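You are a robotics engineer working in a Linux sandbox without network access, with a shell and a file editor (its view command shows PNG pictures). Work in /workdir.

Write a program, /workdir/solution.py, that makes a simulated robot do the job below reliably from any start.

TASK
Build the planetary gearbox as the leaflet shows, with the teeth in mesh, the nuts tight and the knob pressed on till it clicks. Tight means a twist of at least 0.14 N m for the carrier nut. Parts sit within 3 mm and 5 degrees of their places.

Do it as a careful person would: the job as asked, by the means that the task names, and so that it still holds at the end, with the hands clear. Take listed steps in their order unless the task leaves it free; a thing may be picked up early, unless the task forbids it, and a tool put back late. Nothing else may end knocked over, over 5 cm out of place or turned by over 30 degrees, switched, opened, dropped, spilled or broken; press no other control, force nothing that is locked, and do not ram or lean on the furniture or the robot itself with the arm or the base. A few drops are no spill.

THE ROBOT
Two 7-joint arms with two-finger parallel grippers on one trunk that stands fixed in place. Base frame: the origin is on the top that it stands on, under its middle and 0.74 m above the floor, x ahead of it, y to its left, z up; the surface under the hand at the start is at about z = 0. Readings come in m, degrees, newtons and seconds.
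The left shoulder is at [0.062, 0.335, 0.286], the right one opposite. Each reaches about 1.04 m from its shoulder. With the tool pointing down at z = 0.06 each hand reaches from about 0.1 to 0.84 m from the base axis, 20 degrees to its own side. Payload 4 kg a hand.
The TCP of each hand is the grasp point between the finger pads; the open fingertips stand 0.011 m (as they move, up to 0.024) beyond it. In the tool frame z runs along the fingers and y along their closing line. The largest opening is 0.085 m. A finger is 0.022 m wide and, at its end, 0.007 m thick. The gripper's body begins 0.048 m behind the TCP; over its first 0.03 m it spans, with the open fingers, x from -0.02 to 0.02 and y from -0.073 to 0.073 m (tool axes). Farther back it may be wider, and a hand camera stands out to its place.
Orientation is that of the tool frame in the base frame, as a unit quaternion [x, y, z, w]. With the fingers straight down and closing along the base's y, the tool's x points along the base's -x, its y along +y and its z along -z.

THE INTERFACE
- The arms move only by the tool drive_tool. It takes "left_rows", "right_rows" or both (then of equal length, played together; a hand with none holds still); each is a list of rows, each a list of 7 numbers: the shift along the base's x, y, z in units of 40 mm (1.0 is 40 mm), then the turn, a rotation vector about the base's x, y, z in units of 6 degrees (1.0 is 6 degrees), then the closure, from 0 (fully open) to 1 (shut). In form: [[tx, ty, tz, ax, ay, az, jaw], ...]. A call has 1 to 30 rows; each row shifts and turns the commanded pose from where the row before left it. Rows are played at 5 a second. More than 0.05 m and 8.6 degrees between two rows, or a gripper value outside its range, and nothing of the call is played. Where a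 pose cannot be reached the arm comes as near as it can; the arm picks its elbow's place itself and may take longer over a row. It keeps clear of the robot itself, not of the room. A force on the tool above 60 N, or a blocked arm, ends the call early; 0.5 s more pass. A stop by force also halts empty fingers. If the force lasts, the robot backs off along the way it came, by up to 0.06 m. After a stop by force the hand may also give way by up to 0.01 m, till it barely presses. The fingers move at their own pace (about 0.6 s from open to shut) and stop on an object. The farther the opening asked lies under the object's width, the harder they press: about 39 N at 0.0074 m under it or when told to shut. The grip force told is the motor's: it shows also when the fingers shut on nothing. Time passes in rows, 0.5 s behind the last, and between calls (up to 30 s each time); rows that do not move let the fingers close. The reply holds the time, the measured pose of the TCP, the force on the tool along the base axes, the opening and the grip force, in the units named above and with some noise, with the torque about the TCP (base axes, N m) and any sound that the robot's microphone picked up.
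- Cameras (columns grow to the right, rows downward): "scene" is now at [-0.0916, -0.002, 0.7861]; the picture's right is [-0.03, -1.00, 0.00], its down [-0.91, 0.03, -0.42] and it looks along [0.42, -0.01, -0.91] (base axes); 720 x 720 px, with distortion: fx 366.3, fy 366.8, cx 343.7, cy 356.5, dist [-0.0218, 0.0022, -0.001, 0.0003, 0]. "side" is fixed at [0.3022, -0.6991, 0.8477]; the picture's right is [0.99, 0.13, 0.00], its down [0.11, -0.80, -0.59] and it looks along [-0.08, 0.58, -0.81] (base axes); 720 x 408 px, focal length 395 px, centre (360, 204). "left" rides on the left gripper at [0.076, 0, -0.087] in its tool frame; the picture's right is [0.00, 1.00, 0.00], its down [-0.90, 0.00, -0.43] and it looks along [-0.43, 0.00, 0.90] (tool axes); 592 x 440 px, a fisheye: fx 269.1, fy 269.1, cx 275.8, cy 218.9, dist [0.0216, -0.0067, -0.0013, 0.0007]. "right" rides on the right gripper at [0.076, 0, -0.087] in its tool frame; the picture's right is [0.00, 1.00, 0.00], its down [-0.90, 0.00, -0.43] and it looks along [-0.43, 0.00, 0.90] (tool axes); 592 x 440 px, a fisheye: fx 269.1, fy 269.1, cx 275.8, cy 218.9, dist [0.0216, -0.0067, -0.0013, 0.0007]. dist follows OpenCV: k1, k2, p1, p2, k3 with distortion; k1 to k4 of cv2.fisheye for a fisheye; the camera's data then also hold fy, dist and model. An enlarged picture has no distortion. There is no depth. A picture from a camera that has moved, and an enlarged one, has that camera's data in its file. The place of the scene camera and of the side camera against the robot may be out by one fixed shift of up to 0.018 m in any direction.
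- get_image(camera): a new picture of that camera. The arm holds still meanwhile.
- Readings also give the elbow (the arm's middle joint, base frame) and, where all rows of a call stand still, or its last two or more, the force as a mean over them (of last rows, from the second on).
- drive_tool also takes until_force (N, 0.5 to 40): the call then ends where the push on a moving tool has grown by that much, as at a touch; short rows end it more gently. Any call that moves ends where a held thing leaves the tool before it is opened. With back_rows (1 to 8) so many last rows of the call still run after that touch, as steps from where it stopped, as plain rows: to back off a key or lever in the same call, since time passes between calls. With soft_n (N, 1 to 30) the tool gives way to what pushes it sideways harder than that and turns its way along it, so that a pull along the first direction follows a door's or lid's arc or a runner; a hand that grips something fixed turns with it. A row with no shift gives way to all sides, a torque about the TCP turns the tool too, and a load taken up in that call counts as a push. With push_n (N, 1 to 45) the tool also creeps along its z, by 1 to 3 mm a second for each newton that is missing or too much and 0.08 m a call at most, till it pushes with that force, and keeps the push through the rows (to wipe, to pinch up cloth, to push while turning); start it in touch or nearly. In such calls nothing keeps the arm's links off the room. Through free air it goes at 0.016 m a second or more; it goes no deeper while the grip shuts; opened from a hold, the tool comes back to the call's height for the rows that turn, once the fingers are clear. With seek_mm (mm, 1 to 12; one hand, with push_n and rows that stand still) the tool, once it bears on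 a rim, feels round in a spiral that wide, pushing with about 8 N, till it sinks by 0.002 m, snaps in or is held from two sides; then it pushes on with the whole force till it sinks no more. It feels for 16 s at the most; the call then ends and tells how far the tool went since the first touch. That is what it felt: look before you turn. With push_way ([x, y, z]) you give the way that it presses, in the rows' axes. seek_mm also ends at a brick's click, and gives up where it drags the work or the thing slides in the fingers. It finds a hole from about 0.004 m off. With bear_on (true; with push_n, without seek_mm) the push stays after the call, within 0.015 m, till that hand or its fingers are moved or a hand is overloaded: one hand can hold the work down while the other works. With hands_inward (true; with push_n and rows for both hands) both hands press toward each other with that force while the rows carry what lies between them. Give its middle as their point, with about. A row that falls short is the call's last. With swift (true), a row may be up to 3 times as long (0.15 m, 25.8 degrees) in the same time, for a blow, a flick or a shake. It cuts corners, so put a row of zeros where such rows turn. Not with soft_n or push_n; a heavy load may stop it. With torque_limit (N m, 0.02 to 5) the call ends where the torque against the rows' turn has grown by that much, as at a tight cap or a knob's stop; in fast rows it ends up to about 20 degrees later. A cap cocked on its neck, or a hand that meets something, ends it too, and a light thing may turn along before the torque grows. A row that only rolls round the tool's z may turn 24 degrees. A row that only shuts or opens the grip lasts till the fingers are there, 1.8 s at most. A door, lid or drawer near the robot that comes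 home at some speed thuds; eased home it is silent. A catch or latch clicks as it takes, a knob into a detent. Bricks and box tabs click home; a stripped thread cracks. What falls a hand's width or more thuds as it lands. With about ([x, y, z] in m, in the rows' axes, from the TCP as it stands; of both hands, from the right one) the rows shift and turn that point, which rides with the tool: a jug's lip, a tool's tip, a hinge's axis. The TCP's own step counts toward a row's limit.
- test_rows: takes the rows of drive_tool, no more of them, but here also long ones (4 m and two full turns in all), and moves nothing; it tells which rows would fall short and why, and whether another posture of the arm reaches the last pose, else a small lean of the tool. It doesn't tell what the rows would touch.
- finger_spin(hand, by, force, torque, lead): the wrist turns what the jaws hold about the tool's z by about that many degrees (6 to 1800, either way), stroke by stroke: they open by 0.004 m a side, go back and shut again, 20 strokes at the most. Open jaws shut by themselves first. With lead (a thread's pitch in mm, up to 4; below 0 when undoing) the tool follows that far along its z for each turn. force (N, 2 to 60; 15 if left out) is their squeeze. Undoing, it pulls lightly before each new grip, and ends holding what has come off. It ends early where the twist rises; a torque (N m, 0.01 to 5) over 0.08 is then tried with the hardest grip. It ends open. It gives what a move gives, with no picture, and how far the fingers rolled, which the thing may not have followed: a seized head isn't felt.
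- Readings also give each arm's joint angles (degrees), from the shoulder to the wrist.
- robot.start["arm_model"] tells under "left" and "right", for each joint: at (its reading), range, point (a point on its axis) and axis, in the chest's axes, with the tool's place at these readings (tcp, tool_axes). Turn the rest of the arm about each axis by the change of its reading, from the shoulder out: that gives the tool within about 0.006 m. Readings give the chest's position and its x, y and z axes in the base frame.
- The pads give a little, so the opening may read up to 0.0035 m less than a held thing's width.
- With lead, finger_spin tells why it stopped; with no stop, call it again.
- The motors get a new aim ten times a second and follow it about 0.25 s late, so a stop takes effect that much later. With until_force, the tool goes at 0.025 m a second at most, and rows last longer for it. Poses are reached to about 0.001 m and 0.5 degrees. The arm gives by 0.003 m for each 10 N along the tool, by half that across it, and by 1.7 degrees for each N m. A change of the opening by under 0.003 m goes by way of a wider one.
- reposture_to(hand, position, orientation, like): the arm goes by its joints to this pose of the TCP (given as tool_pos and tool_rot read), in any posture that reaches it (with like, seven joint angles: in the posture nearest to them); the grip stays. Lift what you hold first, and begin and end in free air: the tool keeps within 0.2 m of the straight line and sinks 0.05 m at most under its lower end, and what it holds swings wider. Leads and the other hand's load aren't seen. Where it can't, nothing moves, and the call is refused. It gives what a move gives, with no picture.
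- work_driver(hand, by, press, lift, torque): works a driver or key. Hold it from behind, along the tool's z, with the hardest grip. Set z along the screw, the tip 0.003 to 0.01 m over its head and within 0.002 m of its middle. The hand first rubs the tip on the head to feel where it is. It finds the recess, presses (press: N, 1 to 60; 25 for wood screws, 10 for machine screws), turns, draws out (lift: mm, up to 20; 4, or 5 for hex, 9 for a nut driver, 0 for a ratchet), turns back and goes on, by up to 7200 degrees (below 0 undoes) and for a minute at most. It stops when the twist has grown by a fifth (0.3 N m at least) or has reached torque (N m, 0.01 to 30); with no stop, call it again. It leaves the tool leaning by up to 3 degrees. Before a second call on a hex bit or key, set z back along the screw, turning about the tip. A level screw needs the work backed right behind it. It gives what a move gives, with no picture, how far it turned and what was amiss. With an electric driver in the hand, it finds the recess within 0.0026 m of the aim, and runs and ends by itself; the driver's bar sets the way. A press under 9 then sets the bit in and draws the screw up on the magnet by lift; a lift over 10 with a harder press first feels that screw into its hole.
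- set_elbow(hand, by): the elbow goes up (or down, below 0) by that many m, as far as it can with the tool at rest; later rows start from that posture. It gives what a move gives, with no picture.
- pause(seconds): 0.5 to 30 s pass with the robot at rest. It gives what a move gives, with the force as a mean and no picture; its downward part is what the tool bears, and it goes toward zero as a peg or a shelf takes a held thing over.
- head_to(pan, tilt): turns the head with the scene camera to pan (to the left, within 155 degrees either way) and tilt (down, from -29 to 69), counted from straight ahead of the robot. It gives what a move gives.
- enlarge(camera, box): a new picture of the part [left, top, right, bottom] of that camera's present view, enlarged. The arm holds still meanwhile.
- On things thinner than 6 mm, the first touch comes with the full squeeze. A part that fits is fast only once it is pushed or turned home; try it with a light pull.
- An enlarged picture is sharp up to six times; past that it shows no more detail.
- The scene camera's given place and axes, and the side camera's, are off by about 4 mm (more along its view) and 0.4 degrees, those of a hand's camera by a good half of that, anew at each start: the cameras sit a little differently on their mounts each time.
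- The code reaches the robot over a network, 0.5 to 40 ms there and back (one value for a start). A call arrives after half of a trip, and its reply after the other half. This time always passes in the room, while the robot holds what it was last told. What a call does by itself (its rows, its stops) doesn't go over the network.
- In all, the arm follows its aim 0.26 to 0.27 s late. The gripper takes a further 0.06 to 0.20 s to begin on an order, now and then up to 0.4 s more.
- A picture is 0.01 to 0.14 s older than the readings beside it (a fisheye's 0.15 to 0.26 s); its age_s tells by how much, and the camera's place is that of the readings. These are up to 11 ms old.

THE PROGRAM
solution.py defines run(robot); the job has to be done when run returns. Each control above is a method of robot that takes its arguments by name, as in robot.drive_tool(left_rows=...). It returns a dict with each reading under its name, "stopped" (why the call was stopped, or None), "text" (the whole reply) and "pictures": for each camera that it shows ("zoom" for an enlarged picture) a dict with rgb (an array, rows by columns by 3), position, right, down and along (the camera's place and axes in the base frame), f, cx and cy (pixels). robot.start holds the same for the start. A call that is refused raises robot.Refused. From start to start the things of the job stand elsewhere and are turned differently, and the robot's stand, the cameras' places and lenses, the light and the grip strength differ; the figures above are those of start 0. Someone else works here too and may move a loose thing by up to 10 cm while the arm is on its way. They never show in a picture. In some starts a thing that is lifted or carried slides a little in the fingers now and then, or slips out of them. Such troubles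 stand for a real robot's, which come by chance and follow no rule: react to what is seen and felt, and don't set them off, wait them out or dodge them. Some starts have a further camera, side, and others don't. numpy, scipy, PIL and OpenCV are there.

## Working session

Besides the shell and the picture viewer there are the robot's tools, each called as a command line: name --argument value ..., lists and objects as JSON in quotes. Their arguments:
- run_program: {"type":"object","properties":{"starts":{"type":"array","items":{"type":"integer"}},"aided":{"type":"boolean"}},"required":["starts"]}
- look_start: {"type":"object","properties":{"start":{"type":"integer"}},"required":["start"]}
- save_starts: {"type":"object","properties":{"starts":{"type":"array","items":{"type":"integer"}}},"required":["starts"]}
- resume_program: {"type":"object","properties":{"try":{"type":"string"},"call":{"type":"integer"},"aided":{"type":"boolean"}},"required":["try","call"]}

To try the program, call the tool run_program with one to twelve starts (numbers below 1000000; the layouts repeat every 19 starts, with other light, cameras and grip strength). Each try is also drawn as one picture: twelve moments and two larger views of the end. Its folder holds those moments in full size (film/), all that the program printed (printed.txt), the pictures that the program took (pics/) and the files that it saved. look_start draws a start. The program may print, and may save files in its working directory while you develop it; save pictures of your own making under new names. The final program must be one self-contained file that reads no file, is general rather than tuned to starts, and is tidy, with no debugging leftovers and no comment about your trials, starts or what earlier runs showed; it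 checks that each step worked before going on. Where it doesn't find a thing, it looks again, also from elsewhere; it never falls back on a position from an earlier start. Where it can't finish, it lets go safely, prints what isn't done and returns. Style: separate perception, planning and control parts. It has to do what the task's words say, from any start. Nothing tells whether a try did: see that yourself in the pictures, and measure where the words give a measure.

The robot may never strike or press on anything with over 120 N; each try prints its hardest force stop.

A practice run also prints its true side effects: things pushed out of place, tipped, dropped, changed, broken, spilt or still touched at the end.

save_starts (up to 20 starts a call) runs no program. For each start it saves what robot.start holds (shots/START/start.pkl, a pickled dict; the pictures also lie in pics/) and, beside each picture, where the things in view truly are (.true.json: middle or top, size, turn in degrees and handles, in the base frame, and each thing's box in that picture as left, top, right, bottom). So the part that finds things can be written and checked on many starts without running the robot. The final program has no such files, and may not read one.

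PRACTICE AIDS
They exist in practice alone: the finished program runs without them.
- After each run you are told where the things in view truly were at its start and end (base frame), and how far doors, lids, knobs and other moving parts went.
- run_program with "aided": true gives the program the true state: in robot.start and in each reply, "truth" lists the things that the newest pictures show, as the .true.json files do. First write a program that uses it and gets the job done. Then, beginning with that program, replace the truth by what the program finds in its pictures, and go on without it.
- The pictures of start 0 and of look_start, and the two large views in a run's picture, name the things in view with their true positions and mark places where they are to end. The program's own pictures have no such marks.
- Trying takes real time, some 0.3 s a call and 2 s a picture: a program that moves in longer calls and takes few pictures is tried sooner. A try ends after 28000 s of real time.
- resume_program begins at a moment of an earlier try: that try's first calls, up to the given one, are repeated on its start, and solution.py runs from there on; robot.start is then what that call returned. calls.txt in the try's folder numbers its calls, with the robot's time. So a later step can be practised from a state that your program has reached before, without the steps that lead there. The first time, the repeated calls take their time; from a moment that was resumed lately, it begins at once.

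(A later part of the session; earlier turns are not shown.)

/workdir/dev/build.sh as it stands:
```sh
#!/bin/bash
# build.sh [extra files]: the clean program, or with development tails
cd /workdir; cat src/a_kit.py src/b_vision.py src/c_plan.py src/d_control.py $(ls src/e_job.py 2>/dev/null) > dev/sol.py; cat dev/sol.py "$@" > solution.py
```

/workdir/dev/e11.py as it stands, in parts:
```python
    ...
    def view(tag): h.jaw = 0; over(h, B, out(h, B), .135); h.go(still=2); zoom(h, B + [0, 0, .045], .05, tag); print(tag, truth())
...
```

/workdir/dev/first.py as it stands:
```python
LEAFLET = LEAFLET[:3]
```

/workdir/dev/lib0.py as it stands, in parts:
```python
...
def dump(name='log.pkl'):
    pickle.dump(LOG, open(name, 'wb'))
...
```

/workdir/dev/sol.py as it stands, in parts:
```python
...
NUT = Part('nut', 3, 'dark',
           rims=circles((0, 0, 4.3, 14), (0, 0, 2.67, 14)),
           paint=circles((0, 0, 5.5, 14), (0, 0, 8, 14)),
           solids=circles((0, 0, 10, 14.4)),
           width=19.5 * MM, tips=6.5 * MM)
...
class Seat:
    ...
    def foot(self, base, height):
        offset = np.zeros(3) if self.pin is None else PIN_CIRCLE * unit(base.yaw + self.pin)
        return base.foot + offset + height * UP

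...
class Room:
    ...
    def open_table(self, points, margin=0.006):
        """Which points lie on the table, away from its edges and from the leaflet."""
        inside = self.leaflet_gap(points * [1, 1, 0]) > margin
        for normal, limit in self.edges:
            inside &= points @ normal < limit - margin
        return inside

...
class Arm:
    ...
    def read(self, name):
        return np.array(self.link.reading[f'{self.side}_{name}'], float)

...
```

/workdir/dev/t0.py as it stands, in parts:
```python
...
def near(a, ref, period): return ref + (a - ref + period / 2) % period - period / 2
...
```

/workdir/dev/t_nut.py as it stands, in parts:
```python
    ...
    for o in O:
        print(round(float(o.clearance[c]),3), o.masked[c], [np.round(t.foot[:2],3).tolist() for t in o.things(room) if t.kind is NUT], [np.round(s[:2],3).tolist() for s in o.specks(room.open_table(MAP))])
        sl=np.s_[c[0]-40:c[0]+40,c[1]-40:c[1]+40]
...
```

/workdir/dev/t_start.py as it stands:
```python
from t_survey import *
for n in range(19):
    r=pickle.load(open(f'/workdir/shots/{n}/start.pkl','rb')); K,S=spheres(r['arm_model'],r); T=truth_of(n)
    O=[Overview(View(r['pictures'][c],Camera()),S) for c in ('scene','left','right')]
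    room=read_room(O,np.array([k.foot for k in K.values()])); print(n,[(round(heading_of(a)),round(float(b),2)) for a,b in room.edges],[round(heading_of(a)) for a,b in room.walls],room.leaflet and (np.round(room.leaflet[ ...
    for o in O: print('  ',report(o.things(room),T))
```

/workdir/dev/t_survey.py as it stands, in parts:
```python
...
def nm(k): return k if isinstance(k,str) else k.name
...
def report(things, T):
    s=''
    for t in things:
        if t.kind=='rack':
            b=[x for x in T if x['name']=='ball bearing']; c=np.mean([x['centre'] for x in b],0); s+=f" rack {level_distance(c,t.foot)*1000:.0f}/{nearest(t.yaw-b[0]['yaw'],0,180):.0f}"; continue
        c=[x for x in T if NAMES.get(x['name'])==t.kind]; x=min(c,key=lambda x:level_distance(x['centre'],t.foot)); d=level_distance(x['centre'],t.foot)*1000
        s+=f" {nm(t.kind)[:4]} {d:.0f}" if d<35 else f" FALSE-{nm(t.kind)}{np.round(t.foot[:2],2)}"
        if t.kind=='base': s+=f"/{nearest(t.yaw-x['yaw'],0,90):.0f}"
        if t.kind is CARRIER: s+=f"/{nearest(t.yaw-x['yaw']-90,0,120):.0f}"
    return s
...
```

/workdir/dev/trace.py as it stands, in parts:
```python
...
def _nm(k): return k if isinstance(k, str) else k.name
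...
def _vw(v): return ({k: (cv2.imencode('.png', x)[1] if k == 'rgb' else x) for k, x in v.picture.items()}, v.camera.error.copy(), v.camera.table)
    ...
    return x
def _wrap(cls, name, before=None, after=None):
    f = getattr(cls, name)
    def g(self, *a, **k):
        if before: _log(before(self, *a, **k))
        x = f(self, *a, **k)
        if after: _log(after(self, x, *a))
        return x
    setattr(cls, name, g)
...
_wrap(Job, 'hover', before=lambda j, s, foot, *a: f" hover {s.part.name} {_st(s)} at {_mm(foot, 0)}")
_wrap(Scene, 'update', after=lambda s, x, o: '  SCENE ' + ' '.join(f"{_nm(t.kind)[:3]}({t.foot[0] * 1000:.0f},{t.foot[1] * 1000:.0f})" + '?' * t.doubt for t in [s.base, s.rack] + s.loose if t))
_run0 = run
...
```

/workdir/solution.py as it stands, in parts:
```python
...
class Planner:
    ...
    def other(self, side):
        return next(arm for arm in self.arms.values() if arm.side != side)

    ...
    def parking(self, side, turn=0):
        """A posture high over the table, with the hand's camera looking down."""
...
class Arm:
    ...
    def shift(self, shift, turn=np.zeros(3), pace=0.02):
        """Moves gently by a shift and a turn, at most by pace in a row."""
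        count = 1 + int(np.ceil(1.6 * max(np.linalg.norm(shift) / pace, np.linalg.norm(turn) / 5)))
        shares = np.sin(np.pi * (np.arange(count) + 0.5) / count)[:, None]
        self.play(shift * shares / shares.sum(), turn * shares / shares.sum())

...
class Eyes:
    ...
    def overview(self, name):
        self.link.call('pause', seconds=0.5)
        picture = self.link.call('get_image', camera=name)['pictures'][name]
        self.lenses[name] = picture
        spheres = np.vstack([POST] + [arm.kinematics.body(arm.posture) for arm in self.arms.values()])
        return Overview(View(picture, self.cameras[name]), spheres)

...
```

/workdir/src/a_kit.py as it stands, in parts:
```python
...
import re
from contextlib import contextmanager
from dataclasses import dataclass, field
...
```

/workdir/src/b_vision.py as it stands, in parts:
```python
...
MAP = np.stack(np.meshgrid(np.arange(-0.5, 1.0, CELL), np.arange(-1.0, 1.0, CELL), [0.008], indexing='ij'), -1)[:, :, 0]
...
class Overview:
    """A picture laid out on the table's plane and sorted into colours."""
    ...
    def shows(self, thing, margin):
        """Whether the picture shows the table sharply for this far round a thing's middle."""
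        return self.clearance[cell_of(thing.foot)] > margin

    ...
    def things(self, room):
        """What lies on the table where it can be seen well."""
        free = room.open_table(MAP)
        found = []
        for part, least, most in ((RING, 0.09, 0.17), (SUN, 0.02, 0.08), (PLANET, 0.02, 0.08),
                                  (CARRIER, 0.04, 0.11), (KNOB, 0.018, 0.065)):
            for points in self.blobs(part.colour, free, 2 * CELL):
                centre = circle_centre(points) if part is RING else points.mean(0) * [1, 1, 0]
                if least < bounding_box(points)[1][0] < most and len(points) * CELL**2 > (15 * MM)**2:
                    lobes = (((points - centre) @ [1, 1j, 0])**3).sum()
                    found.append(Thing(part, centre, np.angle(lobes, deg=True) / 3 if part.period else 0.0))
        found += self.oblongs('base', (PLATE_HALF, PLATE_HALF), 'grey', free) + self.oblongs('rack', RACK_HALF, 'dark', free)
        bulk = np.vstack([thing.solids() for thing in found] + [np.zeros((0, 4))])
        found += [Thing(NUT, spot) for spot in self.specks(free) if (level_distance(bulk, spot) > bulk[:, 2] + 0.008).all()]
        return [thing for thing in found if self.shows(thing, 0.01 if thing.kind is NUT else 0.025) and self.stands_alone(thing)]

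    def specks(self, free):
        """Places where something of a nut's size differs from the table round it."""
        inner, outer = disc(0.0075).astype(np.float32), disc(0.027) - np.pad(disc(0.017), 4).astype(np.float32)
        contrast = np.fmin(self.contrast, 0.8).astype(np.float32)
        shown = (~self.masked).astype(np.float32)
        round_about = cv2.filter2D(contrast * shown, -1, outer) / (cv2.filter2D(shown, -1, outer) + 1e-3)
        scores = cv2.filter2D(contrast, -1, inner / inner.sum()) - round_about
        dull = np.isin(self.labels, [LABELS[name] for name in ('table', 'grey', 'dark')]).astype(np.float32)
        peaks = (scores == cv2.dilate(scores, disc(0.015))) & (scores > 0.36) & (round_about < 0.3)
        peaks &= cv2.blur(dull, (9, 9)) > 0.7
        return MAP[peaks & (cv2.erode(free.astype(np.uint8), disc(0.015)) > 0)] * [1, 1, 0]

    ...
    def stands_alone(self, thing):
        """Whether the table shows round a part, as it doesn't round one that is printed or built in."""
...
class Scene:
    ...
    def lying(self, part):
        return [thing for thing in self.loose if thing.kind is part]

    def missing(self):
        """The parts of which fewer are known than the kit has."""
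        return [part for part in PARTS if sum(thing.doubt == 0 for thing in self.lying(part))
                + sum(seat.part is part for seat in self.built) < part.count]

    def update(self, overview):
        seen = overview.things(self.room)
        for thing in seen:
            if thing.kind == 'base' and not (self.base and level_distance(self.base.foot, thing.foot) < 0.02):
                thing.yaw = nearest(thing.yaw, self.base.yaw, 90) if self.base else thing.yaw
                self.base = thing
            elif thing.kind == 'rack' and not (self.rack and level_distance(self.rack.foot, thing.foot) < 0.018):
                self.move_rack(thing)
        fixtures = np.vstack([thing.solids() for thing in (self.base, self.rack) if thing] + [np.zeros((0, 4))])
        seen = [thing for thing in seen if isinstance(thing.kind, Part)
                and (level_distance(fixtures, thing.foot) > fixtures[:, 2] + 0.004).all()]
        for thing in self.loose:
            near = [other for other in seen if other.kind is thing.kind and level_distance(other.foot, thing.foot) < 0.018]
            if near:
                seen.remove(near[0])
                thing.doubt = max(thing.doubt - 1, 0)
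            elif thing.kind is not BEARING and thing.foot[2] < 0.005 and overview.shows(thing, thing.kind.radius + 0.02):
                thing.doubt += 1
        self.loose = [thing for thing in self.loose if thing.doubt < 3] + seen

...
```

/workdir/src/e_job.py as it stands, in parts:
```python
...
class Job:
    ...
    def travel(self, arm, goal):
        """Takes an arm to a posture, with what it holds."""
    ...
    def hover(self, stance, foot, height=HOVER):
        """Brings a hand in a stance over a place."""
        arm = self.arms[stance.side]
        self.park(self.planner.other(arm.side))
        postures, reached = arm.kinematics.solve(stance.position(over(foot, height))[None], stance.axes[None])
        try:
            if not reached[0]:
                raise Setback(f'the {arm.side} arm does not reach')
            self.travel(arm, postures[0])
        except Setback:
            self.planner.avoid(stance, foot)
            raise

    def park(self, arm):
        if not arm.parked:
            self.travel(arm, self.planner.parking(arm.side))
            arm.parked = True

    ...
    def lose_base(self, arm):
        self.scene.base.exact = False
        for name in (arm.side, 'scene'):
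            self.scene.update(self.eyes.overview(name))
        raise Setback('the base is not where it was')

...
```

```bash
cd /workdir; python3 - <<'E'
p='src/b_vision.py'; s=open(p).read()
s=s.replace("""        return [thing for thing in found if self.shows(thing, 0.01 if thing.kind is NUT else 0.025) and self.stands_alone(thing)]
""","""        for thing in found:
            thing.doubt = 0 if self.shows(thing, 0.025) else 1
        return [thing for thing in found if self.shows(thing, 0.01) and self.stands_alone(thing)]
""")
s=s.replace("peaks &= cv2.blur(dull, (9, 9)) > 0.7","peaks &= (cv2.blur(dull, (9, 9)) > 0.7) & ~self.masked")
s=s.replace("thing.doubt = max(thing.doubt - 1, 0)","thing.doubt -= thing.doubt > near[0].doubt")
open(p,'w').write(s)
p='dev/t_survey.py'; s=open(p).read(); s=s.replace('f" FALSE-{nm(t.kind)}{np.round(t.foot[:2],2)}"','f" FALSE{t.doubt}-{nm(t.kind)}{np.round(t.foot[:2],2)}"'); open(p,'w').write(s)
p='dev/t_nut.py'; s=open(p).read(); s=s.replace(", [np.round(s[:2],3).tolist() for s in o.specks(room.open_table(MAP))]","").replace("np.round(t.foot[:2],3).tolist()","(np.round(t.foot[:2],3).tolist(),t.doubt)"); open(p,'w').write(s)
E
dev/build.sh dev/trace.py; cd dev; python3 t_nut.py | cut -c1-200; python3 t_start.py 2>&1 | grep -o 'FALSE.-[a-z ]*' | sort | uniq -c
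```

```text
0.02 False [([0.133, -0.308], 1)]
0.02 False [([0.268, -0.475], 0), ([0.315, -0.485], 0)]
0.018 False [([0.265, -0.49], 0), ([0.313, -0.498], 0)]
0.02 False [([0.133, -0.315], 1)]
0.018 False [([0.265, -0.49], 0), ([0.313, -0.498], 0)]
0.02 False [([0.135, -0.305], 1), ([0.27, -0.465], 0), ([0.318, -0.475], 0)]
0.02 False [([0.13, -0.313], 1), ([0.268, -0.475], 0), ([0.315, -0.483], 0)]
0.018 False [([0.265, -0.49], 0), ([0.313, -0.498], 0)]
      5 FALSE0-nut
     24 FALSE1-nut
```

```bash
cd /workdir; df -h . | tail -1; nproc; free -g | head -2; python3 - <<'E'
p='src/e_job.py'; s=open(p).read()
s=s.replace("""                self.park(self.planner.other(arm.side))
                self.travel(arm, self.planner.parking(arm.side, turn))
                arm.parked = turn == 0
                for name in (arm.side, 'scene'):
                    self.scene.update(self.eyes.overview(name))
""","""                self.park(self.planner.other(arm.side))
                with suppress(Setback):
                    self.travel(arm, self.planner.parking(arm.side, turn))
                    arm.parked = turn == 0
                    self.look_round(arm)

    def look_round(self, arm):
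        for name in (arm.side, 'scene'):
            self.scene.update(self.eyes.overview(name))
""")
s=s.replace("""        self.scene.base.exact = False
        for name in (arm.side, 'scene'):
            self.scene.update(self.eyes.overview(name))
""","""        self.scene.base.exact = False
        self.look_round(arm)
""")
open(p,'w').write(s)
p='src/a_kit.py'; s=open(p).read()
s=s.replace("import contextmanager","import contextmanager, suppress")
open(p,'w').write(s)
p='src/b_vision.py'; s=open(p).read()
s=s.replace("sum(thing.doubt == 0 for thing in self.lying(part))","sum(thing.doubt < 2 for thing in self.lying(part))")
open(p,'w').write(s)
p='dev/trace.py'; s=open(p).read()
s=s.replace("def _wrap(cls","""_ov0 = Overview.__init__
def _ov(self, view, spheres):
    _ov0(self, view, spheres); pickle.dump((_vw(view), view.camera.shift.copy(), spheres), open(f"ov_{_S['n']:04d}.pkl", 'wb'))
Overview.__init__ = _ov
def _wrap(cls""")
s=s.replace("_wrap(Scene, 'update', after=lambda s, x, o: '  SCENE ' + ' '.join(f\"{_nm(t.kind)[:3]}({t.foot[0] * 1000:.0f},{t.foot[1] * 1000:.0f})\" + '?' * t.doubt for t in [s.base, s.rack] + s.loose if t))",
"""def _scene(s, x, o):
    line = ' '.join(f"{_nm(t.kind)[:3]}({t.foot[0] * 1000:.0f},{t.foot[1] * 1000:.0f})" + '?' * t.doubt for t in [s.base, s.rack] + s.loose if t)
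    same = line == _S.get('scene'); _S['scene'] = line
    pickle.dump(vars(s.room), open('room.pkl', 'wb'))
    return '  SCENE ' + ('=' if same else line)
_wrap(Scene, 'update', after=_scene)""")
open(p,'w').write(s)
E
dev/build.sh dev/trace.py; python3 -c "
import ast;ast.parse(open('/workdir/solution.py').read())"; grep -c _scene solution.py
```

```text
/dev/vda        252G  2.6G   79G   4% /
2
               total        used        free      shared  buff/cache   available
Mem:               3           0           3           0           0           3
2
```

```bash
cd /workdir; dev/build.sh dev/trace.py dev/first.py
```

```text
(no output)
```

run_program --starts '[23]' --aided true

```text
start 23: the program ran to its end; ended at 184 s after 108 calls; force stops 0; side effects: none; picture: runs/024_start23/film.png
truly, at the start (base frame, m): gearbox base middle [0.292, -0.102, 0.03], turned -92.0 degrees; ring gear middle [0.205, 0.093, 0.008], turned -145.0 degrees; ball bearing middle [0.285, -0.227, 0.016], turned -90.0 degrees; ball bearing middle [0.285, -0.271, 0.016], turned -90.0 degrees; ball bearing middle [0.285, -0.315, 0.016], turned -90.0 degrees; ball bearing middle [0.285, -0.359, 0.016], turned -90.0 degrees; ball bearing middle [0.285, -0.403, 0.016], turned -90.0 degrees; sun gear middle [0.376, 0.151, 0.024], turned -140.0 degrees; planet gear middle [0.444, 0.257, 0.011], turned 18.0 degrees; planet gear middle [0.181, 0.313, 0.011], turned -53.0 degrees; planet gear middle [0.439, 0.013, 0.011], turned -174.0 degrees; planet carrier middle [0.434, -0.259, 0.006], turned -159.0 degrees; carrier nut middle [0.316, -0.485, 0.007], turned 110.0 degrees; carrier nut middle [0.133, -0.316, 0.007], turned -178.0 degrees;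 carrier nut middle [0.268, -0.477, 0.007], turned -72.0 degrees; drive knob middle [0.494, -0.417, 0.009], turned -152.0 degrees
truly, at the end (base frame, m): gearbox base middle [0.292, -0.102, 0.03], turned -92.0 degrees; ring gear middle [0.293, -0.102, 0.022], turned -132.0 degrees; ball bearing middle [0.285, -0.227, 0.016], turned -90.0 degrees; ball bearing middle [0.328, -0.104, 0.019], turned -17.0 degrees; ball bearing middle [0.292, -0.102, 0.019], turned -77.0 degrees; ball bearing middle [0.285, -0.359, 0.016], turned -90.0 degrees; ball bearing middle [0.285, -0.403, 0.016], turned -90.0 degrees; sun gear middle [0.376, 0.151, 0.024], turned -140.0 degrees; planet gear middle [0.444, 0.257, 0.011], turned 18.0 degrees; planet gear middle [0.181, 0.313, 0.011], turned -53.0 degrees; planet gear middle [0.439, 0.013, 0.011], turned -174.0 degrees; planet carrier middle [0.434, -0.259, 0.006], turned -159.0 degrees; carrier nut middle [0.316, -0.485, 0.007], turned 110.0 degrees; carrier nut middle [0.133, -0.316, 0.007], turned -178.0 degrees; carrier nut middle [0.268, -0.477, 0.007], turned -72.0 degrees; drive knob middle [0.494, -0.417, 0.009], turned -152.0 degrees
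wall 134 cpu 13 MB 284
```

```bash
cd /workdir; dev/build.sh dev/trace.py
```

```text
(no output)
```

run_program --starts '[42,44,43,38,47,54,45,51,52,55,39,48]' --aided true

```text
start 42: the program ran to its end; ended at 3410 s after 655 calls; force stops 0; side effects: none; picture: runs/025_start42/film.png
truly, at the start (base frame, m): gearbox base middle [0.292, -0.102, 0.03], turned -92.0 degrees; ring gear middle [0.205, 0.093, 0.008], turned -145.0 degrees; ball bearing middle [0.285, -0.227, 0.016], turned -90.0 degrees; ball bearing middle [0.285, -0.271, 0.016], turned -90.0 degrees; ball bearing middle [0.285, -0.315, 0.016], turned -90.0 degrees; ball bearing middle [0.285, -0.359, 0.016], turned -90.0 degrees; ball bearing middle [0.285, -0.403, 0.016], turned -90.0 degrees; sun gear middle [0.376, 0.151, 0.024], turned -140.0 degrees; planet gear middle [0.444, 0.257, 0.011], turned 18.0 degrees; planet gear middle [0.181, 0.313, 0.011], turned -53.0 degrees; planet gear middle [0.439, 0.013, 0.011], turned -174.0 degrees; planet carrier middle [0.434, -0.259, 0.006], turned -159.0 degrees; carrier nut middle [0.316, -0.485, 0.007], turned 110.0 degrees; carrier nut middle [0.133, -0.316, 0.007], turned -178.0 degrees; carrier nut middle [0.268, -0.477, 0.007], turned -72.0 degrees; drive knob middle [0.494, -0.417, 0.009], turned -152.0 degrees
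truly, at the end (base frame, m): gearbox base middle [0.294, -0.101, 0.03], turned -93.0 degrees; ring gear middle [0.294, -0.102, 0.022], turned -135.0 degrees; ball bearing middle [0.278, -0.07, 0.019], turned -49.0 degrees; ball bearing middle [0.33, -0.103, 0.019], turned -20.0 degrees; ball bearing middle [0.294, -0.101, 0.019], turned -64.0 degrees; ball bearing middle [0.289, -0.36, 0.016], turned -88.0 degrees; ball bearing middle [0.275, -0.131, 0.019], turned -39.0 degrees; sun gear middle [0.294, -0.101, 0.039], turned -147.0 degrees; planet gear middle [0.278, -0.07, 0.026], turned -55.0 degrees; planet gear middle [0.275, -0.131, 0.026], turned -111.0 degrees; planet gear middle [0.329, -0.103, 0.026], turned -148.0 degrees; planet carrier middle [0.289, -0.109, 0.044], turned 147.0 degrees; carrier nut middle [0.277, -0.069, 0.053], turned -15.0 degrees; carrier nut middle [0.133, -0.316, 0.007], turned -178.0 degrees; carrier nut middle [0.33, -0.103, 0.053], turned 113.0 degrees; drive knob middle [0.494, -0.417, 0.009], turned -152.0 degrees
[200] Trying again: the bearing needs another grasp
[243] Trying again: the bearing needs another grasp
[262] Trying again: the fingers did not close on the bearing
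[380] Trying again: the fingers did not close on the planet gear
[492] Trying again: the planet gear slipped out of the fingers
[634] Trying again: the nut slipped out of the fingers
[642] Trying again: the nut is not where it was
[658] Trying again: the fingers did not close on the nut
[681] Trying again: the nut slipped out of the fingers
[1026] Trying again: the nut sits askew in the fingers
[1042] Trying again: the fingers did not close on the nut
[1110] Trying again: the nut does not go onto its seat
[1555] Trying again: the fingers could not turn: the grip shut on nothing
[1803] Trying again: the fingers could not turn: the grip shut on nothing
[2329] Trying again: the nut on pin 2 does not come tight
[2887] Trying again: the nut on pin 2 does not come tight
[3404] Giving up: the fingers could not turn: the grip shut on nothing. Not done: nut on pin 2, nut on pin 3, bearing in the carrier, knob on the shaft
wall 4630 cpu 67 MB 292

start 44: the program ran to its end; ended at 1357 s after 490 calls; force stops 0; side effects: none; picture: runs/025_start44/film.png
truly, at the start (base frame, m): gearbox base middle [0.28, 0.148, 0.03], turned -135.0 degrees; ring gear middle [0.346, 0.343, 0.008], turned 110.0 degrees; ball bearing middle [0.188, 0.023, 0.016], turned -135.0 degrees; ball bearing middle [0.157, -0.008, 0.016], turned -135.0 degrees; ball bearing middle [0.126, -0.039, 0.016], turned -135.0 degrees; ball bearing middle [0.095, -0.07, 0.016], turned -135.0 degrees; ball bearing middle [0.064, -0.102, 0.016], turned -135.0 degrees; sun gear middle [0.419, 0.219, 0.024], turned 86.0 degrees; planet gear middle [0.48, 0.43, 0.011], turned -28.0 degrees; planet gear middle [0.48, 0.259, 0.011], turned -48.0 degrees; planet gear middle [0.36, 0.02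, 0.011], turned -87.0 degrees; planet carrier middle [0.275, -0.05, 0.006], turned -127.0 degrees; carrier nut middle [0.148, 0.179, 0.007], turned 76.0 degrees; carrier nut middle [-0.102, 0.074, 0.007], turned -74.0 degrees; carrier nut middle [0.089, -0.178, 0.007], turned -20.0 degrees; drive knob middle [0.307, -0.201, 0.009], turned 129.0 degrees
truly, at the end (base frame, m): gearbox base middle [0.279, 0.148, 0.03], turned -135.0 degrees; ring gear middle [0.279, 0.147, 0.022], turned -172.0 degrees; ball bearing middle [0.279, 0.148, 0.019], turned -129.0 degrees; ball bearing middle [0.305, 0.123, 0.019], turned -29.0 degrees; ball bearing middle [0.288, 0.183, 0.019], turned -76.0 degrees; ball bearing middle [0.279, 0.148, 0.047], turned -161.0 degrees; ball bearing middle [0.245, 0.138, 0.019], turned -14.0 degrees; sun gear middle [0.279, 0.148, 0.039], turned 69.0 degrees; planet gear middle [0.288, 0.183, 0.026], turned -143.0 degrees; planet gear middle [0.245, 0.138, 0.026], turned -20.0 degrees; planet gear middle [0.305, 0.123, 0.026], turned -85.0 degrees; planet carrier middle [0.286, 0.142, 0.043], turned -135.0 degrees; carrier nut middle [0.289, 0.183, 0.053], turned 70.0 degrees; carrier nut middle [0.245, 0.138, 0.053], turned -134.0 degrees; carrier nut middle [0.305, 0.122, 0.053], turned -53.0 degrees; drive knob middle [0.279, 0.148, 0.061], turned -171.0 degrees
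wall 2010 cpu 45 MB 284

start 43: the program ran to its end; ended at 1304 s after 498 calls; force stops 0; side effects: none; picture: runs/025_start43/film.png
truly, at the start (base frame, m): gearbox base middle [0.346, 0.203, 0.03], turned -91.0 degrees; ring gear middle [0.197, 0.392, 0.008], turned 174.0 degrees; ball bearing middle [0.283, 0.067, 0.016], turned -123.0 degrees; ball bearing middle [0.259, 0.03, 0.016], turned -123.0 degrees; ball bearing middle [0.235, -0.007, 0.016], turned -123.0 degrees; ball bearing middle [0.211, -0.044, 0.016], turned -123.0 degrees; ball bearing middle [0.187, -0.08, 0.016], turned -123.0 degrees; sun gear middle [0.478, 0.078, 0.024], turned 23.0 degrees; planet gear middle [0.372, 0.649, 0.011], turned -52.0 degrees; planet gear middle [0.425, 0.467, 0.011], turned -44.0 degrees; planet gear middle [0.076, 0.444, 0.011], turned -66.0 degrees; planet carrier middle [0.378, 0.049, 0.006], turned -64.0 degrees; carrier nut middle [0.475, -0.192, 0.007], turned 79.0 degrees; carrier nut middle [0.457, -0.017, 0.007], turned 83.0 degrees; carrier nut middle [0.357, -0.081, 0.007], turned -156.0 degrees; drive knob middle [0.468, 0.334, 0.009], turned 38.0 degrees
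truly, at the end (base frame, m): gearbox base middle [0.345, 0.203, 0.03], turned -92.0 degrees; ring gear middle [0.345, 0.203, 0.022], turned 151.0 degrees; ball bearing middle [0.345, 0.203, 0.019], turned -112.0 degrees; ball bearing middle [0.381, 0.201, 0.019], turned 166.0 degrees; ball bearing middle [0.328, 0.235, 0.019], turned -76.0 degrees; ball bearing middle [0.326, 0.173, 0.019], turned -125.0 degrees; ball bearing middle [0.345, 0.203, 0.047], turned -109.0 degrees; sun gear middle [0.345, 0.203, 0.039], turned 74.0 degrees; planet gear middle [0.381, 0.201, 0.026], turned -125.0 degrees; planet gear middle [0.328, 0.235, 0.026], turned -122.0 degrees; planet gear middle [0.326, 0.173, 0.026], turned 26.0 degrees; planet carrier middle [0.355, 0.202, 0.043], turned -92.0 degrees; carrier nut middle [0.328, 0.235, 0.053], turned 34.0 degrees; carrier nut middle [0.381, 0.201, 0.053], turned 106.0 degrees; carrier nut middle [0.326, 0.172, 0.053], turned 121.0 degrees; drive knob middle [0.345, 0.203, 0.061], turned 36.0 degrees
wall 1893 cpu 45 MB 284

start 38: the program ran to its end; ended at 1345 s after 488 calls; force stops 0; side effects: none; picture: runs/025_start38/film.png
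truly, at the start (base frame, m): gearbox base middle [0.264, -0.051, 0.03], turned -91.0 degrees; ring gear middle [0.19, 0.18, 0.008], turned -95.0 degrees; ball bearing middle [0.225, -0.173, 0.016], turned -81.0 degrees; ball bearing middle [0.232, -0.216, 0.016], turned -81.0 degrees; ball bearing middle [0.239, -0.26, 0.016], turned -81.0 degrees; ball bearing middle [0.247, -0.303, 0.016], turned -81.0 degrees; ball bearing middle [0.254, -0.346, 0.016], turned -81.0 degrees; sun gear middle [0.359, -0.224, 0.024], turned -119.0 degrees; planet gear middle [0.228, 0.344, 0.011], turned -177.0 degrees; planet gear middle [0.319, 0.274, 0.011], turned -137.0 degrees; planet gear middle [0.101, 0.023, 0.011], turned 125.0 degrees; planet carrier middle [0.493, -0.444, 0.006], turned 179.0 degrees; carrier nut middle [0.397, 0.037, 0.007], turned 179.0 degrees; carrier nut middle [0.406, -0.412, 0.007], turned -98.0 degrees; carrier nut middle [0.412, -0.145, 0.007], turned 40.0 degrees; drive knob middle [0.362, -0.352, 0.009], turned -5.0 degrees
truly, at the end (base frame, m): gearbox base middle [0.265, -0.052, 0.03], turned -92.0 degrees; ring gear middle [0.265, -0.052, 0.022], turned -141.0 degrees; ball bearing middle [0.265, -0.052, 0.047], turned -69.0 degrees; ball bearing middle [0.246, -0.082, 0.019], turned -119.0 degrees; ball bearing middle [0.248, -0.02, 0.019], turned -66.0 degrees; ball bearing middle [0.3, -0.053, 0.019], turned -7.0 degrees; ball bearing middle [0.264, -0.052, 0.019], turned -68.0 degrees; sun gear middle [0.265, -0.052, 0.039], turned -123.0 degrees; planet gear middle [0.3, -0.053, 0.026], turned 106.0 degrees; planet gear middle [0.248, -0.02, 0.026], turned -77.0 degrees; planet gear middle [0.246, -0.082, 0.026], turned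 166.0 degrees; planet carrier middle [0.274, -0.052, 0.043], turned -92.0 degrees; carrier nut middle [0.248, -0.02, 0.053], turned -130.0 degrees; carrier nut middle [0.246, -0.082, 0.053], turned -50.0 degrees; carrier nut middle [0.301, -0.053, 0.053], turned -56.0 degrees; drive knob middle [0.265, -0.052, 0.061], turned 53.0 degrees
wall 2000 cpu 48 MB 284

start 47: the program ran to its end; ended at 1299 s after 482 calls; force stops 0; side effects: none; picture: runs/025_start47/film.png
truly, at the start (base frame, m): gearbox base middle [0.185, 0.019, 0.03], turned -96.0 degrees; ring gear middle [0.21, 0.195, 0.008], turned -86.0 degrees; ball bearing middle [0.23, -0.167, 0.016], turned -102.0 degrees; ball bearing middle [0.221, -0.21, 0.016], turned -102.0 degrees; ball bearing middle [0.212, -0.253, 0.016], turned -102.0 degrees; ball bearing middle [0.202, -0.296, 0.016], turned -102.0 degrees; ball bearing middle [0.193, -0.339, 0.016], turned -102.0 degrees; sun gear middle [0.349, 0.187, 0.024], turned -28.0 degrees; planet gear middle [0.158, 0.37, 0.011], turned 122.0 degrees; planet gear middle [0.342, 0.338, 0.011], turned -34.0 degrees; planet gear middle [0.087, 0.213, 0.011], turned -123.0 degrees; planet carrier middle [0.378, -0.344, 0.006], turned -97.0 degrees; carrier nut middle [0.185, -0.102, 0.007], turned -1.0 degrees; carrier nut middle [0.368, -0.248, 0.007], turned 128.0 degrees; carrier nut middle [0.064, -0.166, 0.007], turned 33.0 degrees; drive knob middle [0.349, 0.077, 0.009], turned -132.0 degrees
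truly, at the end (base frame, m): gearbox base middle [0.185, 0.022, 0.03], turned -97.0 degrees; ring gear middle [0.185, 0.021, 0.022], turned -128.0 degrees; ball bearing middle [0.171, 0.055, 0.019], turned -95.0 degrees; ball bearing middle [0.221, 0.017, 0.019], turned -38.0 degrees; ball bearing middle [0.185, 0.022, 0.019], turned -73.0 degrees; ball bearing middle [0.163, -0.007, 0.019], turned 164.0 degrees; ball bearing middle [0.185, 0.022, 0.047], turned -123.0 degrees; sun gear middle [0.185, 0.022, 0.039], turned -35.0 degrees; planet gear middle [0.163, -0.007, 0.026], turned -21.0 degrees; planet gear middle [0.221, 0.017, 0.026], turned -57.0 degrees; planet gear middle [0.172, 0.055, 0.026], turned 6.0 degrees; planet carrier middle [0.195, 0.021, 0.043], turned -97.0 degrees; carrier nut middle [0.171, 0.055, 0.053], turned -21.0 degrees; carrier nut middle [0.221, 0.017, 0.053], turned 81.0 degrees; carrier nut middle [0.164, -0.007, 0.053], turned -94.0 degrees; drive knob middle [0.185, 0.022, 0.061], turned -153.0 degrees
wall 1845 cpu 44 MB 284

start 54: the program ran to its end; ended at 1434 s after 861 calls; force stops 0; side effects: none; picture: runs/025_start54/film.png
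truly, at the start (base frame, m): gearbox base middle [0.179, -0.004, 0.03], turned -86.0 degrees; ring gear middle [0.052, 0.163, 0.008], turned 179.0 degrees; ball bearing middle [0.195, -0.142, 0.016], turned -90.0 degrees; ball bearing middle [0.195, -0.186, 0.016], turned -90.0 degrees; ball bearing middle [0.196, -0.23, 0.016], turned -90.0 degrees; ball bearing middle [0.196, -0.274, 0.016], turned -90.0 degrees; ball bearing middle [0.196, -0.318, 0.016], turned -90.0 degrees; sun gear middle [0.206, 0.154, 0.024], turned 75.0 degrees; planet gear middle [0.195, 0.28, 0.011], turned -169.0 degrees; planet gear middle [0.274, 0.225, 0.011], turned -167.0 degrees; planet gear middle [0.266, 0.308, 0.011], turned -118.0 degrees; planet carrier middle [0.326, -0.091, 0.006], turned -98.0 degrees; carrier nut middle [0.276, -0.283, 0.007], turned -46.0 degrees; carrier nut middle [0.274, -0.163, 0.007], turned -63.0 degrees; carrier nut middle [0.181, -0.396, 0.007], turned 18.0 degrees; drive knob middle [0.12, -0.174, 0.009], turned 26.0 degrees
truly, at the end (base frame, m): gearbox base middle [0.178, -0.004, 0.03], turned -85.0 degrees; ring gear middle [0.178, -0.005, 0.022], turned 177.0 degrees; ball bearing middle [0.158, 0.026, 0.019], turned -94.0 degrees; ball bearing middle [0.178, -0.005, 0.019], turned -69.0 degrees; ball bearing middle [0.214, -0.001, 0.019], turned -18.0 degrees; ball bearing middle [0.163, -0.037, 0.019], turned -175.0 degrees; ball bearing middle [0.196, -0.318, 0.016], turned -90.0 degrees; sun gear middle [0.178, -0.005, 0.039], turned 74.0 degrees; planet gear middle [0.158, 0.026, 0.048], turned -75.0 degrees; planet gear middle [0.158, 0.026, 0.026], turned -117.0 degrees; planet gear middle [0.214, 0.0, 0.026], turned 169.0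 degrees; planet carrier middle [0.326, -0.091, 0.006], turned -98.0 degrees; carrier nut middle [0.276, -0.283, 0.007], turned -46.0 degrees; carrier nut middle [0.274, -0.163, 0.007], turned -63.0 degrees; carrier nut middle [0.181, -0.396, 0.007], turned 18.0 degrees; drive knob middle [0.12, -0.174, 0.009], turned 26.0 degrees
[70] Trying again: the fingers did not close on the ring gear
[78] Trying again: the ring gear is not where it was
[115] Trying again: the ring gear sits askew in the fingers
[499] Trying again: the planet gear on pin 2 does not sit right
[557] Trying again: the planet gear on pin 2 does not sit right
[594] Trying again: the planet gear slipped out of the fingers
[771] Trying again: no planet gear is to be seen
[863] Trying again: no planet gear is to be seen
[957] Trying again: no planet gear is to be seen
[1051] Trying again: no planet gear is to be seen
[1144] Trying again: no planet gear is to be seen
[1239] Trying again: no planet gear is to be seen
[1333] Trying again: no planet gear is to be seen
[1428] Giving up: no planet gear is to be seen. Not done: planet gear on pin 3, carrier on the pins, nut on pin 1, nut on pin 2, nut on pin 3, bearing in the carrier, knob on the shaft
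wall 1926 cpu 224 MB 284

start 45: the program ran to its end; ended at 1431 s after 550 calls; force stops 0; side effects: none; picture: runs/025_start45/film.png
truly, at the start (base frame, m): gearbox base middle [0.282, 0.208, 0.03], turned -91.0 degrees; ring gear middle [0.228, 0.429, 0.008], turned -88.0 degrees; ball bearing middle [0.285, 0.045, 0.016], turned -94.0 degrees; ball bearing middle [0.283, 0.002, 0.016], turned -94.0 degrees; ball bearing middle [0.28, -0.042, 0.016], turned -94.0 degrees; ball bearing middle [0.277, -0.086, 0.016], turned -94.0 degrees; ball bearing middle [0.274, -0.13, 0.016], turned -94.0 degrees; sun gear middle [0.35, 0.408, 0.024], turned -65.0 degrees; planet gear middle [0.456, 0.396, 0.011], turned -13.0 degrees; planet gear middle [0.125, 0.558, 0.011], turned 95.0 degrees; planet gear middle [0.416, 0.157, 0.011], turned 44.0 degrees; planet carrier middle [0.448, 0.051, 0.006], turned -92.0 degrees; carrier nut middle [0.37, 0.088, 0.007], turned -24.0 degrees; carrier nut middle [0.22, 0.058, 0.007], turned -166.0 degrees; carrier nut middle [0.478, -0.101, 0.007], turned -175.0 degrees; drive knob middle [0.376, -0.055, 0.009], turned 156.0 degrees
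truly, at the end (base frame, m): gearbox base middle [0.281, 0.208, 0.03], turned -90.0 degrees; ring gear middle [0.281, 0.209, 0.022], turned -26.0 degrees; ball bearing middle [0.281, 0.208, 0.019], turned -91.0 degrees; ball bearing middle [0.317, 0.208, 0.019], turned -169.0 degrees; ball bearing middle [0.262, 0.239, 0.019], turned -65.0 degrees; ball bearing middle [0.263, 0.177, 0.019], turned -81.0 degrees; ball bearing middle [0.281, 0.208, 0.047], turned -80.0 degrees; sun gear middle [0.281, 0.208, 0.039], turned -84.0 degrees; planet gear middle [0.262, 0.239, 0.026], turned -12.0 degrees; planet gear middle [0.262, 0.177, 0.026], turned -88.0 degrees; planet gear middle [0.317, 0.208, 0.026], turned 65.0 degrees; planet carrier middle [0.29, 0.209, 0.043], turned -89.0 degrees; carrier nut middle [0.263, 0.239, 0.053], turned 13.0 degrees; carrier nut middle [0.263, 0.177, 0.053], turned 176.0 degrees; carrier nut middle [0.317, 0.208, 0.053], turned -151.0 degrees; drive knob middle [0.281, 0.209, 0.061], turned 172.0 degrees
wall 2337 cpu 54 MB 292

start 51: the program ran to its end; ended at 1835 s after 549 calls; force stops 0; side effects: none; picture: runs/025_start51/film.png
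truly, at the start (base frame, m): gearbox base middle [0.238, 0.075, 0.03], turned 101.0 degrees; ring gear middle [0.298, 0.302, 0.008], turned 89.0 degrees; ball bearing middle [0.269, -0.093, 0.016], turned -94.0 degrees; ball bearing middle [0.266, -0.137, 0.016], turned -94.0 degrees; ball bearing middle [0.264, -0.181, 0.016], turned -94.0 degrees; ball bearing middle [0.261, -0.225, 0.016], turned -94.0 degrees; ball bearing middle [0.258, -0.269, 0.016], turned -94.0 degrees; sun gear middle [0.275, 0.429, 0.024], turned 72.0 degrees; planet gear middle [0.123, 0.248, 0.011], turned 3.0 degrees; planet gear middle [0.17, 0.376, 0.011], turned -75.0 degrees; planet gear middle [0.423, 0.219, 0.011], turned -76.0 degrees; planet carrier middle [0.396, 0.012, 0.006], turned 2.0 degrees; carrier nut middle [0.412, -0.146, 0.007], turned -154.0 degrees; carrier nut middle [0.447, -0.28, 0.007], turned -21.0 degrees; carrier nut middle [0.051, -0.2, 0.007], turned 180.0 degrees; drive knob middle [0.329, -0.288, 0.009], turned 91.0 degrees
truly, at the end (base frame, m): gearbox base middle [0.237, 0.076, 0.03], turned 100.0 degrees; ring gear middle [0.237, 0.075, 0.022], turned 126.0 degrees; ball bearing middle [0.237, 0.076, 0.019], turned -58.0 degrees; ball bearing middle [0.201, 0.069, 0.019], turned -134.0 degrees; ball bearing middle [0.237, 0.076, 0.047], turned -69.0 degrees; ball bearing middle [0.249, 0.11, 0.019], turned -132.0 degrees; ball bearing middle [0.26, 0.049, 0.019], turned -71.0 degrees; sun gear middle [0.237, 0.076, 0.039], turned 84.0 degrees; planet gear middle [0.249, 0.109, 0.026], turned 130.0 degrees; planet gear middle [0.26, 0.049, 0.026], turned 164.0 degrees; planet gear middle [0.202, 0.069, 0.026], turned -107.0 degrees; planet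 carrier middle [0.227, 0.074, 0.043], turned 100.0 degrees; carrier nut middle [0.26, 0.048, 0.053], turned -75.0 degrees; carrier nut middle [0.202, 0.069, 0.053], turned -51.0 degrees; carrier nut middle [0.249, 0.11, 0.053], turned -177.0 degrees; drive knob middle [0.237, 0.076, 0.061], turned 101.0 degrees
[68] Trying again: the fingers met something beside the ring gear
[979] Trying again: the fingers could not turn: the grip shut on nothing
wall 2717 cpu 54 MB 284

start 52: the program ran to its end; ended at 1381 s after 522 calls; force stops 0; side effects: none; picture: runs/025_start52/film.png
truly, at the start (base frame, m): gearbox base middle [0.225, -0.049, 0.03], turned 178.0 degrees; ring gear middle [0.115, 0.174, 0.008], turned -116.0 degrees; ball bearing middle [0.229, -0.203, 0.016], turned -87.0 degrees; ball bearing middle [0.231, -0.247, 0.016], turned -87.0 degrees; ball bearing middle [0.233, -0.291, 0.016], turned -87.0 degrees; ball bearing middle [0.235, -0.335, 0.016], turned -87.0 degrees; ball bearing middle [0.237, -0.379, 0.016], turned -87.0 degrees; sun gear middle [0.312, 0.21, 0.024], turned -78.0 degrees; planet gear middle [0.277, 0.141, 0.011], turned 165.0 degrees; planet gear middle [0.403, -0.103, 0.011], turned -10.0 degrees; planet gear middle [0.398, 0.102, 0.011], turned 20.0 degrees; planet carrier middle [0.397, -0.186, 0.006], turned -171.0 degrees; carrier nut middle [0.355, -0.336, 0.007], turned -2.0 degrees; carrier nut middle [0.167, -0.335, 0.007], turned -20.0 degrees; carrier nut middle [0.357, -0.466, 0.007], turned -146.0 degrees; drive knob middle [0.359, -0.278, 0.009], turned -137.0 degrees
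truly, at the end (base frame, m): gearbox base middle [0.224, -0.048, 0.03], turned 178.0 degrees; ring gear middle [0.224, -0.049, 0.022], turned -128.0 degrees; ball bearing middle [0.194, -0.029, 0.019], turned -41.0 degrees; ball bearing middle [0.256, -0.031, 0.019], turned -154.0 degrees; ball bearing middle [0.223, -0.084, 0.019], turned -97.0 degrees; ball bearing middle [0.224, -0.048, 0.019], turned -96.0 degrees; ball bearing middle [0.224, -0.048, 0.047], turned 67.0 degrees; sun gear middle [0.224, -0.048, 0.039], turned -74.0 degrees; planet gear middle [0.193, -0.03, 0.026], turned 177.0 degrees; planet gear middle [0.256, -0.032, 0.026], turned 86.0 degrees; planet gear middle [0.223, -0.084, 0.026], turned -36.0 degrees; planet carrier middle [0.232, -0.044, 0.043], turned -62.0 degrees; carrier nut middle [0.256, -0.031, 0.053], turned 1.0 degrees; carrier nut middle [0.193, -0.029, 0.053], turned -94.0 degrees; carrier nut middle [0.223, -0.084, 0.053], turned -50.0 degrees; drive knob middle [0.224, -0.048, 0.061], turned -124.0 degrees
[1253] Trying again: the fingers did not close on the bearing
[1271] Trying again: the fingers did not close on the bearing
wall 1948 cpu 53 MB 284

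start 55: the program ran to its end; ended at 2224 s after 987 calls; force stops 0; side effects: none; picture: runs/025_start55/film.png
truly, at the start (base frame, m): gearbox base middle [0.254, -0.009, 0.03], turned 84.0 degrees; ring gear middle [0.237, 0.19, 0.008], turned -152.0 degrees; ball bearing middle [0.325, -0.177, 0.016], turned -102.0 degrees; ball bearing middle [0.315, -0.22, 0.016], turned -102.0 degrees; ball bearing middle [0.306, -0.263, 0.016], turned -102.0 degrees; ball bearing middle [0.297, -0.306, 0.016], turned -102.0 degrees; ball bearing middle [0.288, -0.349, 0.016], turned -102.0 degrees; sun gear middle [0.405, 0.079, 0.024], turned -79.0 degrees; planet gear middle [0.367, 0.27, 0.011], turned -10.0 degrees; planet gear middle [0.179, 0.36, 0.011], turned -157.0 degrees; planet gear middle [0.482, 0.091, 0.011], turned -130.0 degrees; planet carrier middle [0.414, -0.023, 0.006], turned -163.0 degrees; carrier nut middle [0.595, -0.223, 0.007], turned -69.0 degrees; carrier nut middle [0.512, -0.314, 0.007], turned -147.0 degrees; carrier nut middle [0.441, -0.261, 0.007], turned -119.0 degrees; drive knob middle [0.165, -0.285, 0.009], turned -177.0 degrees
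truly, at the end (base frame, m): gearbox base middle [0.254, -0.009, 0.03], turned 84.0 degrees; ring gear middle [0.254, -0.009, 0.022], turned 148.0 degrees; ball bearing middle [0.324, -0.186, 0.015], turned -115.0 degrees; ball bearing middle [0.254, -0.009, 0.019], turned -56.0 degrees; ball bearing middle [0.268, -0.042, 0.019], turned -104.0 degrees; ball bearing middle [0.218, -0.006, 0.019], turned -31.0 degrees; ball bearing middle [0.275, 0.02, 0.019], turned -151.0 degrees; sun gear middle [0.253, -0.009, 0.039], turned -78.0 degrees; planet gear middle [0.268, -0.042, 0.026], turned -65.0 degrees; planet gear middle [0.275, 0.02, 0.026], turned -73.0 degrees; planet gear middle [0.218, -0.006, 0.026], turned -128.0 degrees; planet carrier middle [0.258, -0.018, 0.043], turned -156.0 degrees; carrier nut middle [0.275, 0.02, 0.053], turned 56.0 degrees; carrier nut middle [0.268, -0.042, 0.053], turned -57.0 degrees; carrier nut middle [0.218, -0.005, 0.053], turned -86.0 degrees; drive knob middle [0.165, -0.285, 0.009], turned -177.0 degrees
[101] Trying again: the bearing slipped out of the fingers
[473] Trying again: the carrier slipped out of the fingers
[785] Trying again: the fingers did not close on the nut
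[1411] Trying again: no bearing is to be seen
[1528] Trying again: no bearing is to be seen
[1643] Trying again: no bearing is to be seen
[1758] Trying again: no bearing is to be seen
[1873] Trying again: no bearing is to be seen
[1987] Trying again: no bearing is to be seen
[2102] Trying again: no bearing is to be seen
[2218] Giving up: no bearing is to be seen. Not done: bearing in the carrier, knob on the shaft
wall 2758 cpu 230 MB 284

start 39: the program ran to its end; ended at 1400 s after 557 calls; force stops 0; side effects: none; picture: runs/025_start39/film.png
truly, at the start (base frame, m): gearbox base middle [0.271, 0.168, 0.03], turned -91.0 degrees; ring gear middle [0.196, 0.365, 0.008], turned -177.0 degrees; ball bearing middle [0.236, 0.025, 0.016], turned -93.0 degrees; ball bearing middle [0.234, -0.019, 0.016], turned -93.0 degrees; ball bearing middle [0.232, -0.063, 0.016], turned -93.0 degrees; ball bearing middle [0.229, -0.107, 0.016], turned -93.0 degrees; ball bearing middle [0.227, -0.151, 0.016], turned -93.0 degrees; sun gear middle [0.41, 0.135, 0.024], turned -67.0 degrees; planet gear middle [0.199, 0.542, 0.011], turned -22.0 degrees; planet gear middle [0.419, 0.308, 0.011], turned 47.0 degrees; planet gear middle [0.409, 0.42, 0.011], turned 88.0 degrees; planet carrier middle [0.397, 0.025, 0.006], turned -176.0 degrees; carrier nut middle [0.097, 0.131, 0.007], turned -4.0 degrees; carrier nut middle [0.295, -0.101, 0.007], turned 153.0 degrees; carrier nut middle [0.26, -0.285, 0.007], turned -13.0 degrees; drive knob middle [0.089, 0.059, 0.009], turned 72.0 degrees
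truly, at the end (base frame, m): gearbox base middle [0.272, 0.171, 0.03], turned -94.0 degrees; ring gear middle [0.271, 0.171, 0.022], turned 125.0 degrees; ball bearing middle [0.307, 0.168, 0.019], turned -173.0 degrees; ball bearing middle [0.271, 0.171, 0.019], turned -83.0 degrees; ball bearing middle [0.256, 0.204, 0.019], turned -41.0 degrees; ball bearing middle [0.251, 0.141, 0.019], turned -83.0 degrees; ball bearing middle [0.271, 0.171, 0.047], turned -80.0 degrees; sun gear middle [0.271, 0.171, 0.039], turned -30.0 degrees; planet gear middle [0.251, 0.141, 0.026], turned 155.0 degrees; planet gear middle [0.256, 0.204, 0.026], turned 98.0 degrees; planet gear middle [0.307, 0.168, 0.026], turned 38.0 degrees; planet carrier middle [0.266, 0.163, 0.043], turned 146.0 degrees; carrier nut middle [0.251, 0.141, 0.053], turned -70.0 degrees; carrier nut middle [0.308, 0.168, 0.053], turned -174.0 degrees; carrier nut middle [0.256, 0.204, 0.053], turned -33.0 degrees; drive knob middle [0.271, 0.171, 0.061], turned 98.0 degrees
[1311] Trying again: the knob slipped out of the fingers
wall 1970 cpu 56 MB 285

start 48: the program ran to its end; ended at 1162 s after 695 calls; force stops 0; side effects: none; picture: runs/025_start48/film.png
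truly, at the start (base frame, m): gearbox base middle [0.282, 0.141, 0.03], turned -81.0 degrees; ring gear middle [0.256, 0.433, 0.008], turned 79.0 degrees; ball bearing middle [0.309, -0.01, 0.016], turned -107.0 degrees; ball bearing middle [0.296, -0.052, 0.016], turned -107.0 degrees; ball bearing middle [0.284, -0.094, 0.016], turned -107.0 degrees; ball bearing middle [0.271, -0.136, 0.016], turned -107.0 degrees; ball bearing middle [0.259, -0.179, 0.016], turned -107.0 degrees; sun gear middle [0.392, 0.306, 0.024], turned -7.0 degrees; planet gear middle [0.108, 0.178, 0.011], turned -142.0 degrees; planet gear middle [0.398, 0.428, 0.011], turned -161.0 degrees; planet gear middle [0.463, 0.244, 0.011], turned 65.0 degrees; planet carrier middle [0.44, 0.036, 0.006], turned 82.0 degrees; carrier nut middle [0.484, 0.185, 0.007], turned 117.0 degrees; carrier nut middle [0.39, -0.131, 0.007], turned 4.0 degrees; carrier nut middle [0.455, -0.131, 0.007], turned -71.0 degrees; drive knob middle [0.19, -0.257, 0.009], turned 56.0 degrees
truly, at the end (base frame, m): gearbox base middle [0.282, 0.141, 0.03], turned -81.0 degrees; ring gear middle [0.283, 0.14, 0.022], turned 112.0 degrees; ball bearing middle [0.318, 0.147, 0.019], turned -162.0 degrees; ball bearing middle [0.282, 0.141, 0.019], turned -41.0 degrees; ball bearing middle [0.255, 0.124, 0.018], turned -170.0 degrees; ball bearing middle [0.259, 0.168, 0.019], turned 165.0 degrees; ball bearing middle [0.269, 0.107, 0.019], turned -100.0 degrees; sun gear middle [0.283, 0.141, 0.039], turned -18.0 degrees; planet gear middle [0.269, 0.107, 0.035], turned -47.0 degrees; planet gear middle [0.318, 0.147, 0.026], turned 175.0 degrees; planet gear middle [0.259, 0.168, 0.026], turned 28.0 degrees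; planet carrier middle [0.44, 0.036, 0.006], turned 82.0 degrees; carrier nut middle [0.484, 0.185, 0.007], turned 117.0 degrees; carrier nut middle [0.39, -0.131, 0.007], turned 4.0 degrees; carrier nut middle [0.455, -0.131, 0.007], turned -71.0 degrees; drive knob middle [0.19, -0.257, 0.009], turned 56.0 degrees
[55] Trying again: the ring gear needs another grasp
[61] Trying again: the ring gear needs another grasp
[250] Trying again: the fingers did not close on the bearing
[269] Trying again: the bearing slipped out of the fingers
[570] Trying again: the planet gear on pin 3 does not sit right
[637] Trying again: the planet gear on pin 3 does not sit right
[725] Trying again: the planet gear on pin 3 does not sit right
[818] Trying again: the planet gear on pin 3 does not sit right
[841] Trying again: the planet gear slipped out of the fingers
[945] Trying again: no planet gear is to be seen
[1051] Trying again: no planet gear is to be seen
[1156] Giving up: no planet gear is to be seen. Not done: planet gear on pin 3, carrier on the pins, nut on pin 1, nut on pin 2, nut on pin 3, bearing in the carrier, knob on the shaft
wall 1796 cpu 119 MB 284
```

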